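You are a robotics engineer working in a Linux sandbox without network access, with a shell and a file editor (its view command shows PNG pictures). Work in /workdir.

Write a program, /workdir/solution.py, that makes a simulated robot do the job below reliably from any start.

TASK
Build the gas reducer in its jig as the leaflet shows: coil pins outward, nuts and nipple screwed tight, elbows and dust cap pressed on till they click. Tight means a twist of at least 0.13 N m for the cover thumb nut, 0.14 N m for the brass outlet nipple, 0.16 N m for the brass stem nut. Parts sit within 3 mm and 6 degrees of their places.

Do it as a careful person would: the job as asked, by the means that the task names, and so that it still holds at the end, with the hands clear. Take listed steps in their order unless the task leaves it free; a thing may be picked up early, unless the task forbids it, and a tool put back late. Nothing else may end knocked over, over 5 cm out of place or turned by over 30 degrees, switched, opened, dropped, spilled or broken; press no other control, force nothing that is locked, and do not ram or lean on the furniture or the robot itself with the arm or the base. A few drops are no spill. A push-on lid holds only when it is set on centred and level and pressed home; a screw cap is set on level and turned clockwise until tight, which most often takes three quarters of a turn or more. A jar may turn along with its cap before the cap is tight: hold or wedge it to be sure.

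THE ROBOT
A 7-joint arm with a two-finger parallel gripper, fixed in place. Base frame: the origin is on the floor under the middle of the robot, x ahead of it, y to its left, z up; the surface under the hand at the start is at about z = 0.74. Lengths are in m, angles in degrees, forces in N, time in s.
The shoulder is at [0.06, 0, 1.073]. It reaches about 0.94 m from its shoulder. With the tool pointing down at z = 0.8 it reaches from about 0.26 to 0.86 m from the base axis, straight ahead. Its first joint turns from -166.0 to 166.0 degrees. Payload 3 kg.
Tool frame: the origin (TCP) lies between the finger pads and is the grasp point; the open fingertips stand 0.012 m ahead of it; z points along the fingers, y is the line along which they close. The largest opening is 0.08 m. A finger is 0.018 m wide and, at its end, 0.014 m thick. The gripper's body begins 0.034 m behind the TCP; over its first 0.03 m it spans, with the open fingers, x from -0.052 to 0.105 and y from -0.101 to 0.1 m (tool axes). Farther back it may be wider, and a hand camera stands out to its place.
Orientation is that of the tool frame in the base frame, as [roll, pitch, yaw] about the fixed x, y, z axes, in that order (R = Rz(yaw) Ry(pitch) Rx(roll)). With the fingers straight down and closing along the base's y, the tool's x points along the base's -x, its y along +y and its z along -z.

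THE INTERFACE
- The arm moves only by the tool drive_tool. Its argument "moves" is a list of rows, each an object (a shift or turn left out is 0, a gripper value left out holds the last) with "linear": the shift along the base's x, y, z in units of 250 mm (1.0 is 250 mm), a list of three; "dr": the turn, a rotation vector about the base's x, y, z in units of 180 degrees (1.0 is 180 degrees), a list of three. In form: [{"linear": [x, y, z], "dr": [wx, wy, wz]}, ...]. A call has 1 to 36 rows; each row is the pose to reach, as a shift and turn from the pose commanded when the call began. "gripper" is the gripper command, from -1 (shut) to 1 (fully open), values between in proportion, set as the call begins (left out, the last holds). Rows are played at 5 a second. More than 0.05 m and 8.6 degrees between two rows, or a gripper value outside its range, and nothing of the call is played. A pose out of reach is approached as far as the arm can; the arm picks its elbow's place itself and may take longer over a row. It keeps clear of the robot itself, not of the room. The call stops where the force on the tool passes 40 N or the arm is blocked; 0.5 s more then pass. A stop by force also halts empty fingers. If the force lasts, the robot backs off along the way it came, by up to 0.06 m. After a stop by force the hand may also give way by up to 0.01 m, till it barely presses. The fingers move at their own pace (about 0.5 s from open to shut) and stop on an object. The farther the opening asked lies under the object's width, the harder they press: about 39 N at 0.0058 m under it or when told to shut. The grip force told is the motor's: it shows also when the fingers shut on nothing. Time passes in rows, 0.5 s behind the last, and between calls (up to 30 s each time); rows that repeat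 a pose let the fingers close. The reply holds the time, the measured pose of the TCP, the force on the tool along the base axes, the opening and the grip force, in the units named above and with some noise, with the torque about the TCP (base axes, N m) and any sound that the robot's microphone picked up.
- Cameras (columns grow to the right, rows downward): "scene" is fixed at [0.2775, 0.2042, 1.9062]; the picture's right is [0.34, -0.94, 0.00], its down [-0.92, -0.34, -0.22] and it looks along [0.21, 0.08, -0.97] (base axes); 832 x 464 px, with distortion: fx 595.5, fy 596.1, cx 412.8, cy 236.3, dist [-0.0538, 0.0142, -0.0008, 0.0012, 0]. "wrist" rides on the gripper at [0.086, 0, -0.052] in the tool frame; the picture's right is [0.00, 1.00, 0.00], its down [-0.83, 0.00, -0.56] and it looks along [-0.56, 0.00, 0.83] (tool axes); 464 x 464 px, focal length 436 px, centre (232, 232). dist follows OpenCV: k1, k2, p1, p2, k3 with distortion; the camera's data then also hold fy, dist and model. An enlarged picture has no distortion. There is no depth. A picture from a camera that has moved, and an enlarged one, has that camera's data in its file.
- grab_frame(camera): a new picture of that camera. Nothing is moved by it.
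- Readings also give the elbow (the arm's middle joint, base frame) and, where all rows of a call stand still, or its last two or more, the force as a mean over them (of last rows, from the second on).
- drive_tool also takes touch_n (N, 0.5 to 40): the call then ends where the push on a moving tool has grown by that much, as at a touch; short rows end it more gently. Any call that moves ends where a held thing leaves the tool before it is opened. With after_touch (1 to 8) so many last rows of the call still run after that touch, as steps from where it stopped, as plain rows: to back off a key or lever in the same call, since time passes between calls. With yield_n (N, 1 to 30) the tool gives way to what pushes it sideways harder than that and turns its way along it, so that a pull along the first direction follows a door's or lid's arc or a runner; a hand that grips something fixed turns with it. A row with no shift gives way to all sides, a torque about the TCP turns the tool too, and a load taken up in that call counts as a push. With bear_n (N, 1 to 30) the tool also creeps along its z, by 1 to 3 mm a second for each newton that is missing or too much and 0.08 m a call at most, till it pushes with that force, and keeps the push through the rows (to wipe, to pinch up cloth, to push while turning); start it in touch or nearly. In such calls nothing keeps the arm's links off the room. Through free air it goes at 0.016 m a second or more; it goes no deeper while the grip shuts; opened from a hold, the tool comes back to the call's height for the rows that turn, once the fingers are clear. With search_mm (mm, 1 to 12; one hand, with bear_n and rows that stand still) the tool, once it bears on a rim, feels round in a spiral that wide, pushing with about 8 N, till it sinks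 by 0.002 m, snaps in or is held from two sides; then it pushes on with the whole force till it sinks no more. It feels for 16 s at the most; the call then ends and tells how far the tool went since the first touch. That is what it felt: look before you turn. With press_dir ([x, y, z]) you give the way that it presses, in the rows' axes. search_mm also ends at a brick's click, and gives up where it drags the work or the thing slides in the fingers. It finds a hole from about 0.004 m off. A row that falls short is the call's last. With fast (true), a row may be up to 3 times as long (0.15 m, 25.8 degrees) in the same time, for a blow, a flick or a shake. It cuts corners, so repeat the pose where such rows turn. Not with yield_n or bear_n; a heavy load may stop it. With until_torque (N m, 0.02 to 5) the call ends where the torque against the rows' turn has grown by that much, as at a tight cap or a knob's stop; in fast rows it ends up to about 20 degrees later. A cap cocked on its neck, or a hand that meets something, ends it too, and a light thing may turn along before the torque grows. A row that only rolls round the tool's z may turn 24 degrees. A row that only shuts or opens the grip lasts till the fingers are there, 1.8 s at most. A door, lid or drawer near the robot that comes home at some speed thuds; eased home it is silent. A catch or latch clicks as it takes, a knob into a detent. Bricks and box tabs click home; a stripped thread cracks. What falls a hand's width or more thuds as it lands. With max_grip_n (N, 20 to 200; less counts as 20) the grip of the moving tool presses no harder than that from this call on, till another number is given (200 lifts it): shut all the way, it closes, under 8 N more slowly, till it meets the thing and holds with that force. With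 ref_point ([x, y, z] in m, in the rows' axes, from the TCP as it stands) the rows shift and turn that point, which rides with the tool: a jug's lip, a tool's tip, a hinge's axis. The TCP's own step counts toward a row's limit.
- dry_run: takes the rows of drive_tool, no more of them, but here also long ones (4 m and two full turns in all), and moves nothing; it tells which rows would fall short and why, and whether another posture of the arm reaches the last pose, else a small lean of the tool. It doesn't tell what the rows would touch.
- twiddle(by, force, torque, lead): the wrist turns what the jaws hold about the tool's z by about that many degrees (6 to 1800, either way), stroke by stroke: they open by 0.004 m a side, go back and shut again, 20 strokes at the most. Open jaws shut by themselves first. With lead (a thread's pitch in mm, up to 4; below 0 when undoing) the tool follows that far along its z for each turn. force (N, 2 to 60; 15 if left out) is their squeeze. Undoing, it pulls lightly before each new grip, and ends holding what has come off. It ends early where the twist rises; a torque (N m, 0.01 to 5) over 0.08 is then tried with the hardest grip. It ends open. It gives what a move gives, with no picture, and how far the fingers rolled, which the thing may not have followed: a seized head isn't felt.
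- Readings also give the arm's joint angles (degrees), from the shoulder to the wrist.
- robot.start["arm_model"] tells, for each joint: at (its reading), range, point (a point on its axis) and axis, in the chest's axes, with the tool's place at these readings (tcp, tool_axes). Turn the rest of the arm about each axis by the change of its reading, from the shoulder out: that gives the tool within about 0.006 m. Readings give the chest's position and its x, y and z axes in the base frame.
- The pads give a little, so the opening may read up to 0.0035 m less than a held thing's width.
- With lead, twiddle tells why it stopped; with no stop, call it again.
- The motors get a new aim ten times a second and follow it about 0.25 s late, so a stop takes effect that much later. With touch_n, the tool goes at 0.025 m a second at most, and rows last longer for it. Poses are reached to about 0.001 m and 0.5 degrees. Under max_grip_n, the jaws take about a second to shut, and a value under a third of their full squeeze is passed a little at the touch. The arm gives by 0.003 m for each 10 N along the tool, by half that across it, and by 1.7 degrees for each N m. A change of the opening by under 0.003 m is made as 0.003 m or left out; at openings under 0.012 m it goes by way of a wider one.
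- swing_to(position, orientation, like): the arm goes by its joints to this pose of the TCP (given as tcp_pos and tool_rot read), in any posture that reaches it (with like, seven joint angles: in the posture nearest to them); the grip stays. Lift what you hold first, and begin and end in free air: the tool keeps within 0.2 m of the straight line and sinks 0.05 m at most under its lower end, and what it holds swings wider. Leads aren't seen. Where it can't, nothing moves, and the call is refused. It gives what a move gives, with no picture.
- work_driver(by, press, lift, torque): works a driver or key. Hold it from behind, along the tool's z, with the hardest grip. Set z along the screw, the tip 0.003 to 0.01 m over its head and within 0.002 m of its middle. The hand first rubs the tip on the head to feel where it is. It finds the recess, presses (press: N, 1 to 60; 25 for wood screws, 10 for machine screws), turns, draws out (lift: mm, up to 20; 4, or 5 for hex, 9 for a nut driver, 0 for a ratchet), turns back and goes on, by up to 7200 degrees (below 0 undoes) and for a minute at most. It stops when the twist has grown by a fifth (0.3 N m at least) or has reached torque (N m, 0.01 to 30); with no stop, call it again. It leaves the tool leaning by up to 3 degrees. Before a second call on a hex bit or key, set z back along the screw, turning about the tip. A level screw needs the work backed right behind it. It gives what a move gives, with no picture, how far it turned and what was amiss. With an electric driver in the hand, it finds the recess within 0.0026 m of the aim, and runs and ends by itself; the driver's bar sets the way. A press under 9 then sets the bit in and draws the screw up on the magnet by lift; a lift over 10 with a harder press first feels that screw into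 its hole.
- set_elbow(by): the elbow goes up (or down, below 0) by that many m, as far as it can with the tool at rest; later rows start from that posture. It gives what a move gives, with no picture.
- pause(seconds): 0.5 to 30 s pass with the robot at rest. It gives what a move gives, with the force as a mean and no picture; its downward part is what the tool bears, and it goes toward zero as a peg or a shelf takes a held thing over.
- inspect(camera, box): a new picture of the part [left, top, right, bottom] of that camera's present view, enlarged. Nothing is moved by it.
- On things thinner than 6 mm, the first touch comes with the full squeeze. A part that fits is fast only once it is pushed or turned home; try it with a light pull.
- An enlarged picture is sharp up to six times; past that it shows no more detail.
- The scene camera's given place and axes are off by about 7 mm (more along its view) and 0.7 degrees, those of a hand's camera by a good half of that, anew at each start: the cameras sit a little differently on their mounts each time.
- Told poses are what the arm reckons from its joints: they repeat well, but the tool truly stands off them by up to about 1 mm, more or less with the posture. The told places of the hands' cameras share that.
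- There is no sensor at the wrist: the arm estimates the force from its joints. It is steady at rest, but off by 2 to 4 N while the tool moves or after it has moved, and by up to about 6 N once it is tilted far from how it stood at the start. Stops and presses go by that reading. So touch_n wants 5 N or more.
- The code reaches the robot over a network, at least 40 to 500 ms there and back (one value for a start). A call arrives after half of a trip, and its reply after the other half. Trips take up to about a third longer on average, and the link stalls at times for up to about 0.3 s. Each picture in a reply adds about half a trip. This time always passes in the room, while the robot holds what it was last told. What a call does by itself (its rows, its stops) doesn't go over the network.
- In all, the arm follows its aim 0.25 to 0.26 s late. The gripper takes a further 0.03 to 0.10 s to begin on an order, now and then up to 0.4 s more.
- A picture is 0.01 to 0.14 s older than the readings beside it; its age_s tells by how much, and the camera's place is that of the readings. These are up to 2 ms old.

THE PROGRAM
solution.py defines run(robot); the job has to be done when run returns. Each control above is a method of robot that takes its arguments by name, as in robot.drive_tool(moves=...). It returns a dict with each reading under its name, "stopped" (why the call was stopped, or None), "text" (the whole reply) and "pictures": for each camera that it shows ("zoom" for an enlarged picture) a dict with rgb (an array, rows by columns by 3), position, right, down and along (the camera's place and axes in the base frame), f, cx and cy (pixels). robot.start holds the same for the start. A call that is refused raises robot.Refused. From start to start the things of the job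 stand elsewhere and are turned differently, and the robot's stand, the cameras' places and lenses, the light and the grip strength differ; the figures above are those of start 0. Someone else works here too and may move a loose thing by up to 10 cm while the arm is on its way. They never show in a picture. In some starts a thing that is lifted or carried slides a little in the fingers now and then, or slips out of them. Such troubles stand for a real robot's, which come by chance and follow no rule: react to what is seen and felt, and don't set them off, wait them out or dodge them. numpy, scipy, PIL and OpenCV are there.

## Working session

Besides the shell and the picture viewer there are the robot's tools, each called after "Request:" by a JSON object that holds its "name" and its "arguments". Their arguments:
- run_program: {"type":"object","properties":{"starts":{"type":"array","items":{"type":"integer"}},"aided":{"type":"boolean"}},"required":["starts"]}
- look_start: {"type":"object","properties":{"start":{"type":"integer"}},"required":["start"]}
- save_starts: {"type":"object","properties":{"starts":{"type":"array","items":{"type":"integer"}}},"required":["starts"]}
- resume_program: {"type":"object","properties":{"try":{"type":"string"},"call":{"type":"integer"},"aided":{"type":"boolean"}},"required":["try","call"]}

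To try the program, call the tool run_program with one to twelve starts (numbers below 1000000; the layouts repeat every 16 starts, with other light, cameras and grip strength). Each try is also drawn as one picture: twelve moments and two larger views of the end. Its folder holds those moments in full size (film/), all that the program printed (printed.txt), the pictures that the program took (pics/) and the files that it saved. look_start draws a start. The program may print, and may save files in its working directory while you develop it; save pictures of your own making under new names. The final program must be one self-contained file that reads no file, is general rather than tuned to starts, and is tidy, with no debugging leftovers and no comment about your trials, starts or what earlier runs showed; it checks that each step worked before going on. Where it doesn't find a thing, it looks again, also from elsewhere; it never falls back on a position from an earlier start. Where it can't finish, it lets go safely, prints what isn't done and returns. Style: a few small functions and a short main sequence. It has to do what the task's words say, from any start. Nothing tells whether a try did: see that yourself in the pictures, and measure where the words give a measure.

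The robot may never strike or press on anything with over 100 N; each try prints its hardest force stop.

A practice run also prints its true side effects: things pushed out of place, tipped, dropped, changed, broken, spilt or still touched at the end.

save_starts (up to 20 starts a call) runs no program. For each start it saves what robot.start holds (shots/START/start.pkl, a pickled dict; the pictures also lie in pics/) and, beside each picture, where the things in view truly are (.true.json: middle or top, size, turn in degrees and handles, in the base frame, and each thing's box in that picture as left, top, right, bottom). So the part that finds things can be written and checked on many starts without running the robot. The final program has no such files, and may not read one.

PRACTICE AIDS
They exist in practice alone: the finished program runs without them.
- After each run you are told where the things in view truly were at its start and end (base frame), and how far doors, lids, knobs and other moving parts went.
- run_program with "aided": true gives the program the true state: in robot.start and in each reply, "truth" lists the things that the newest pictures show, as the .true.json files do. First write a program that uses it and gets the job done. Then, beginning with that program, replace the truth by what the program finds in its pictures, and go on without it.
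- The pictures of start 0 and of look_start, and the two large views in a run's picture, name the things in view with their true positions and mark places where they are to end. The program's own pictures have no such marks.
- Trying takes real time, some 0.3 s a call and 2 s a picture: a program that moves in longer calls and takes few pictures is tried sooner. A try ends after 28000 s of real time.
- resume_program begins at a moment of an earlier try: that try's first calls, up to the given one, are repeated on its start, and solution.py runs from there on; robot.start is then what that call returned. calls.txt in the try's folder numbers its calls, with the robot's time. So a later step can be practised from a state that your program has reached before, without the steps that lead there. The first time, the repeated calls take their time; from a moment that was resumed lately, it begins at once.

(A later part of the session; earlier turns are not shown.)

View /tmp/s.png

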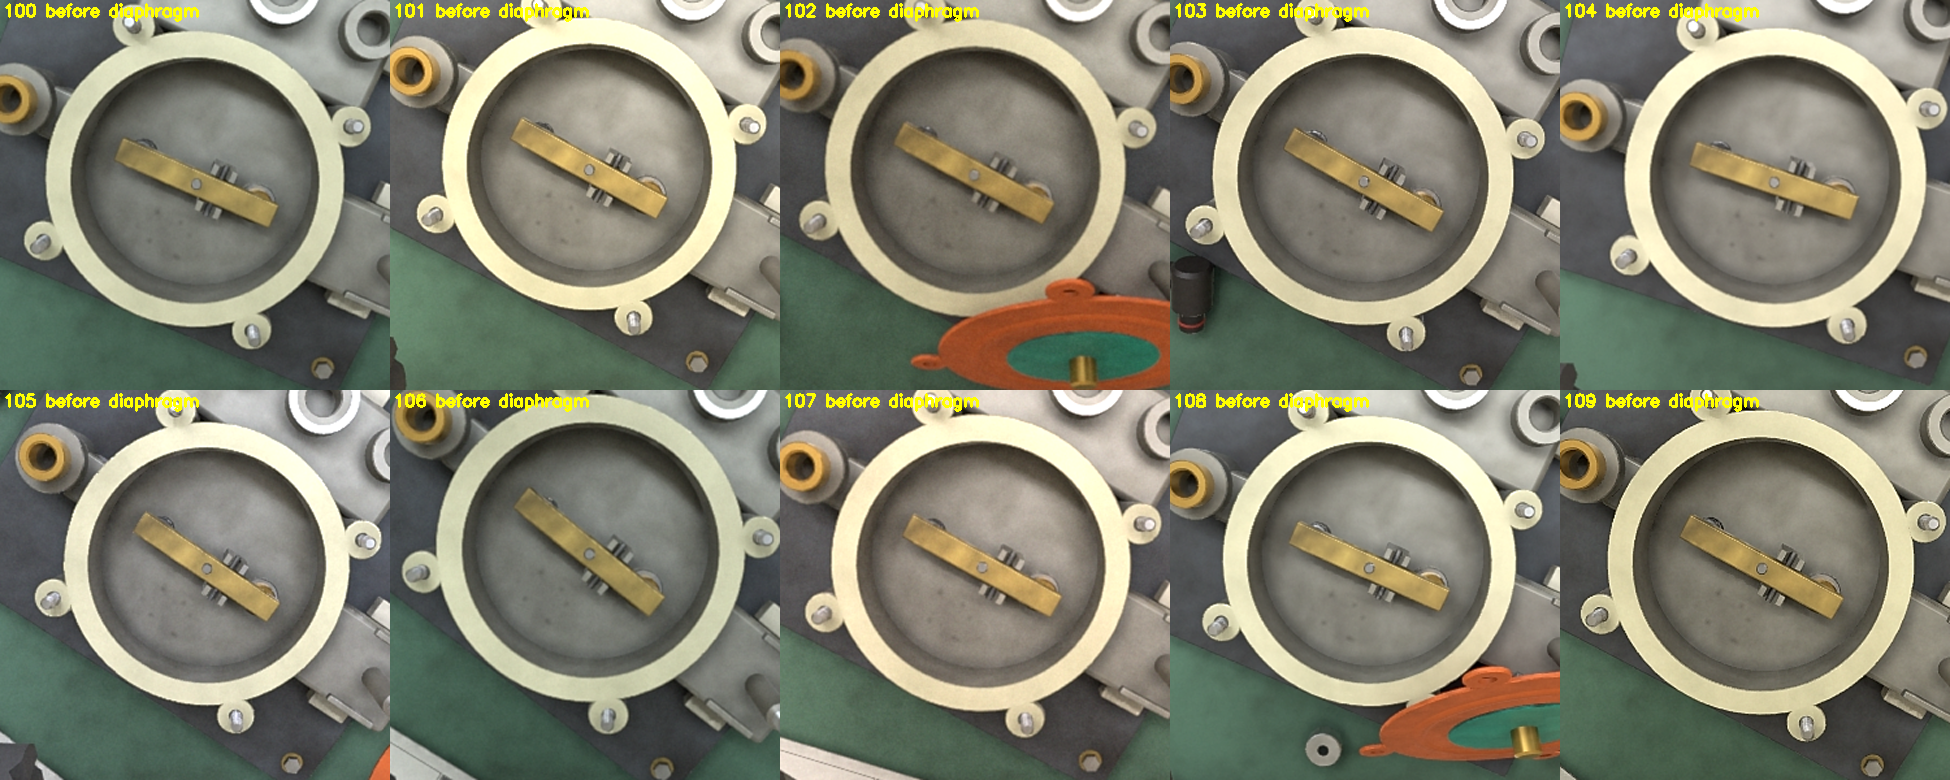

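View /tmp/s2.png

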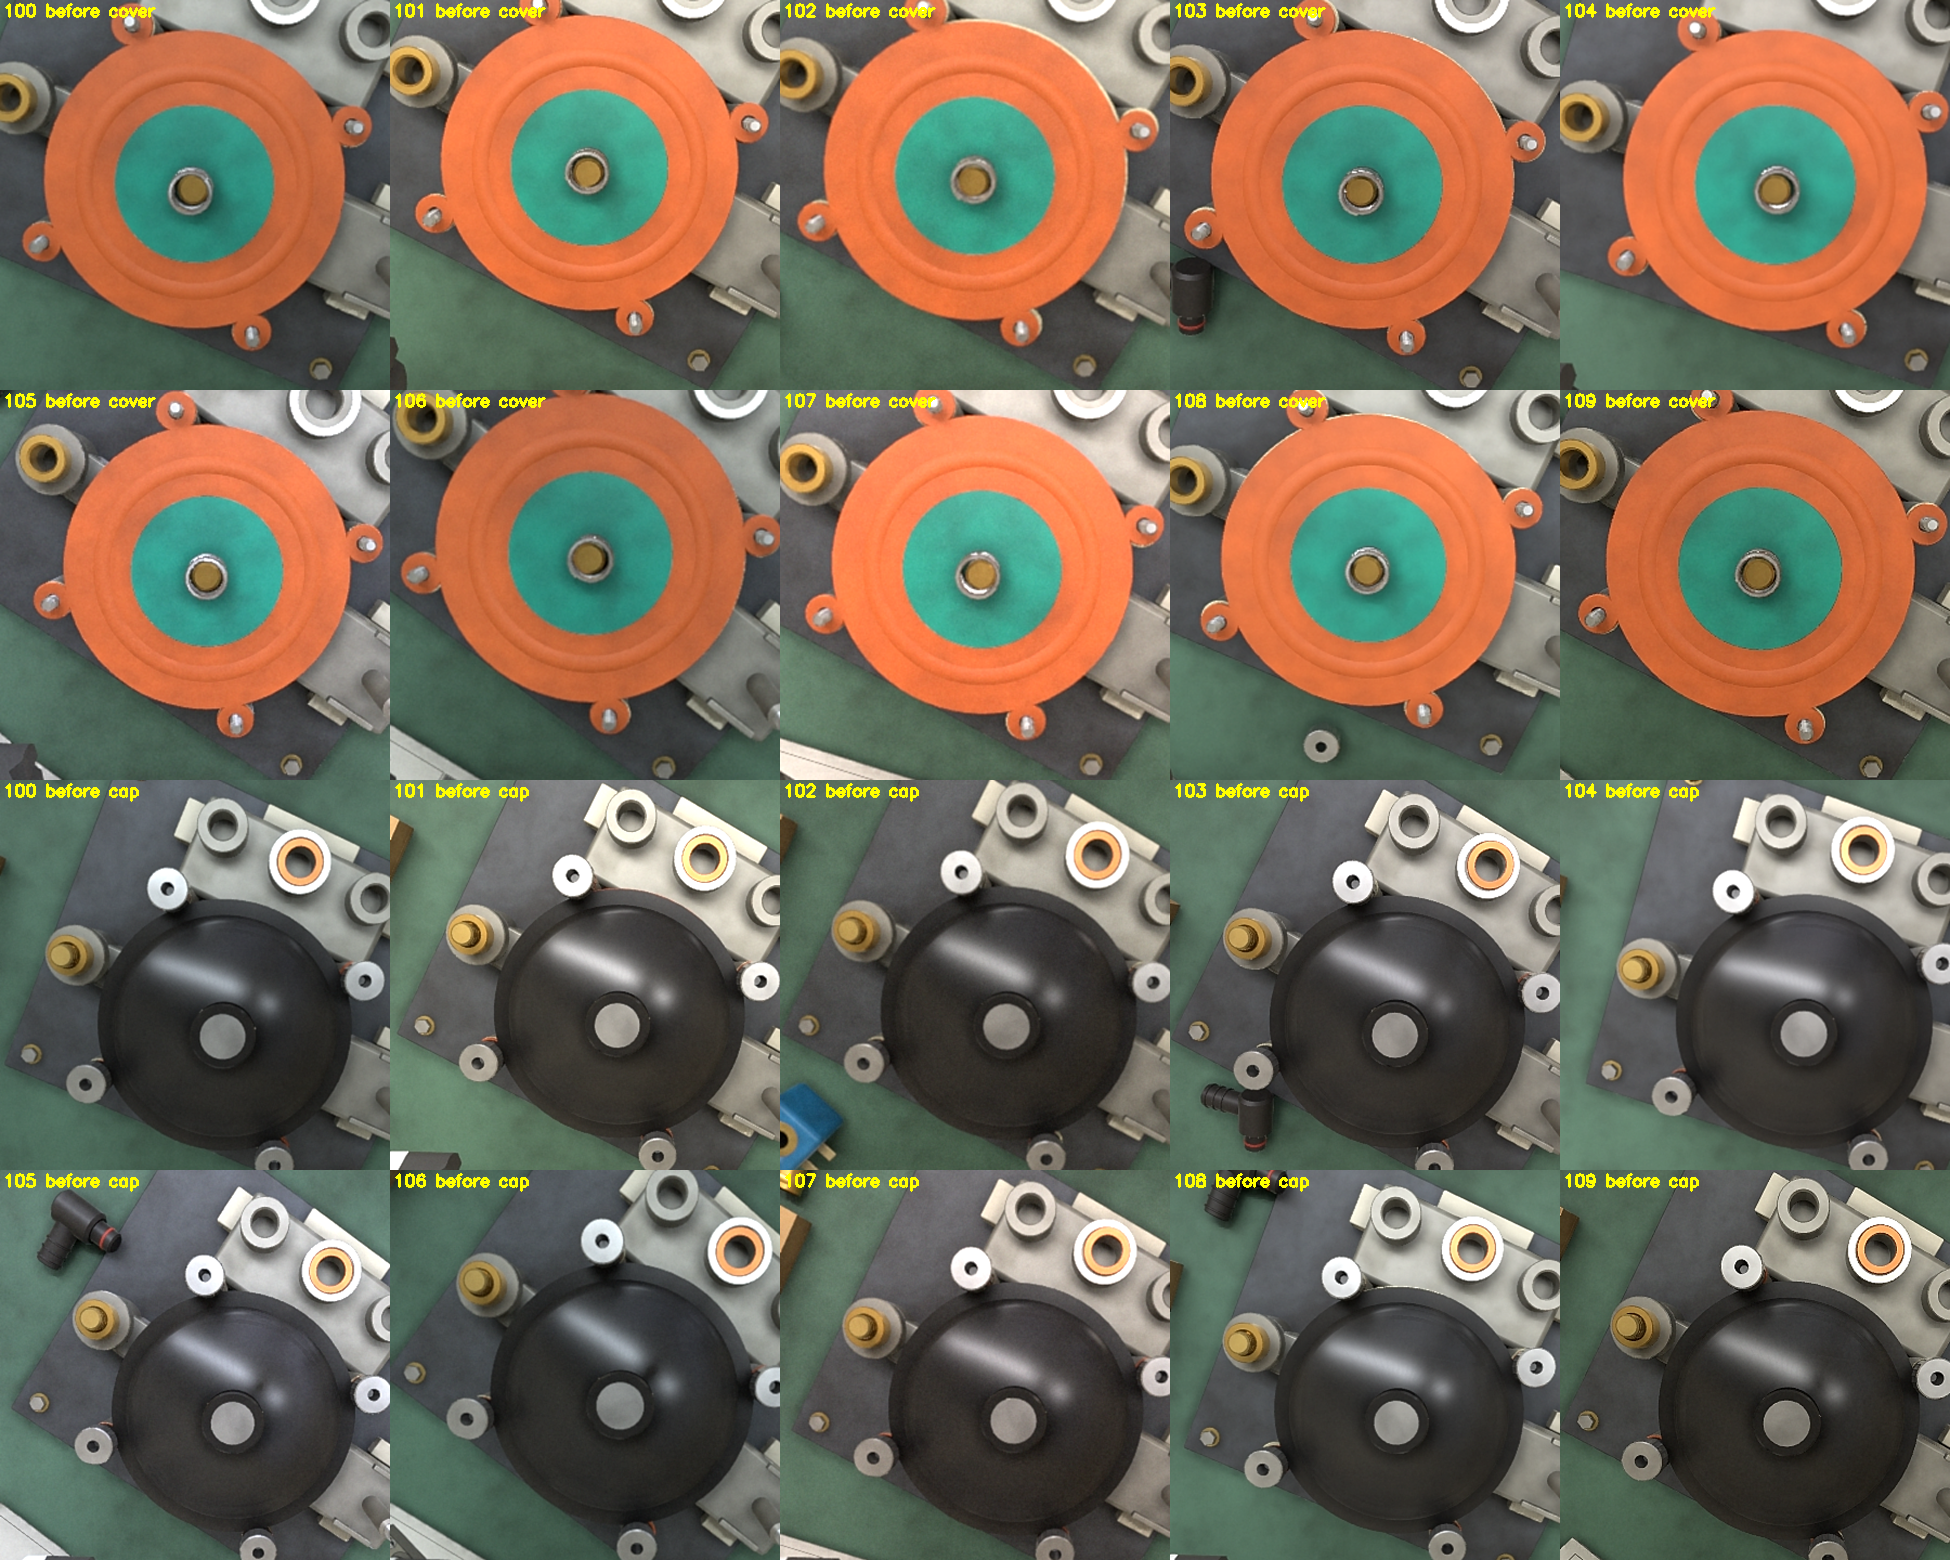

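```bash
cd /workdir && cmp solution.py /tmp/solution_026.py && echo "identical to the version of run 026" && python3 -m py_compile solution.py && echo compiles && wc -l solution.py && echo "--- file access / aids:" && (grep -nE "open\(|np\.load|pickle|imread|imwrite|\.save\(|truth" solution.py || echo none) && echo "--- imports:" && grep -nE "^\s*(import|from) " solution.py
```

```text
identical to the version of run 026
compiles
1807 solution.py
--- file access / aids:
none
--- imports:
6:import contextlib
7:import functools
8:import heapq
9:import itertools
10:from dataclasses import dataclass, field
12:import cv2
13:import numpy as np
14:from scipy.spatial.transform import Rotation
```

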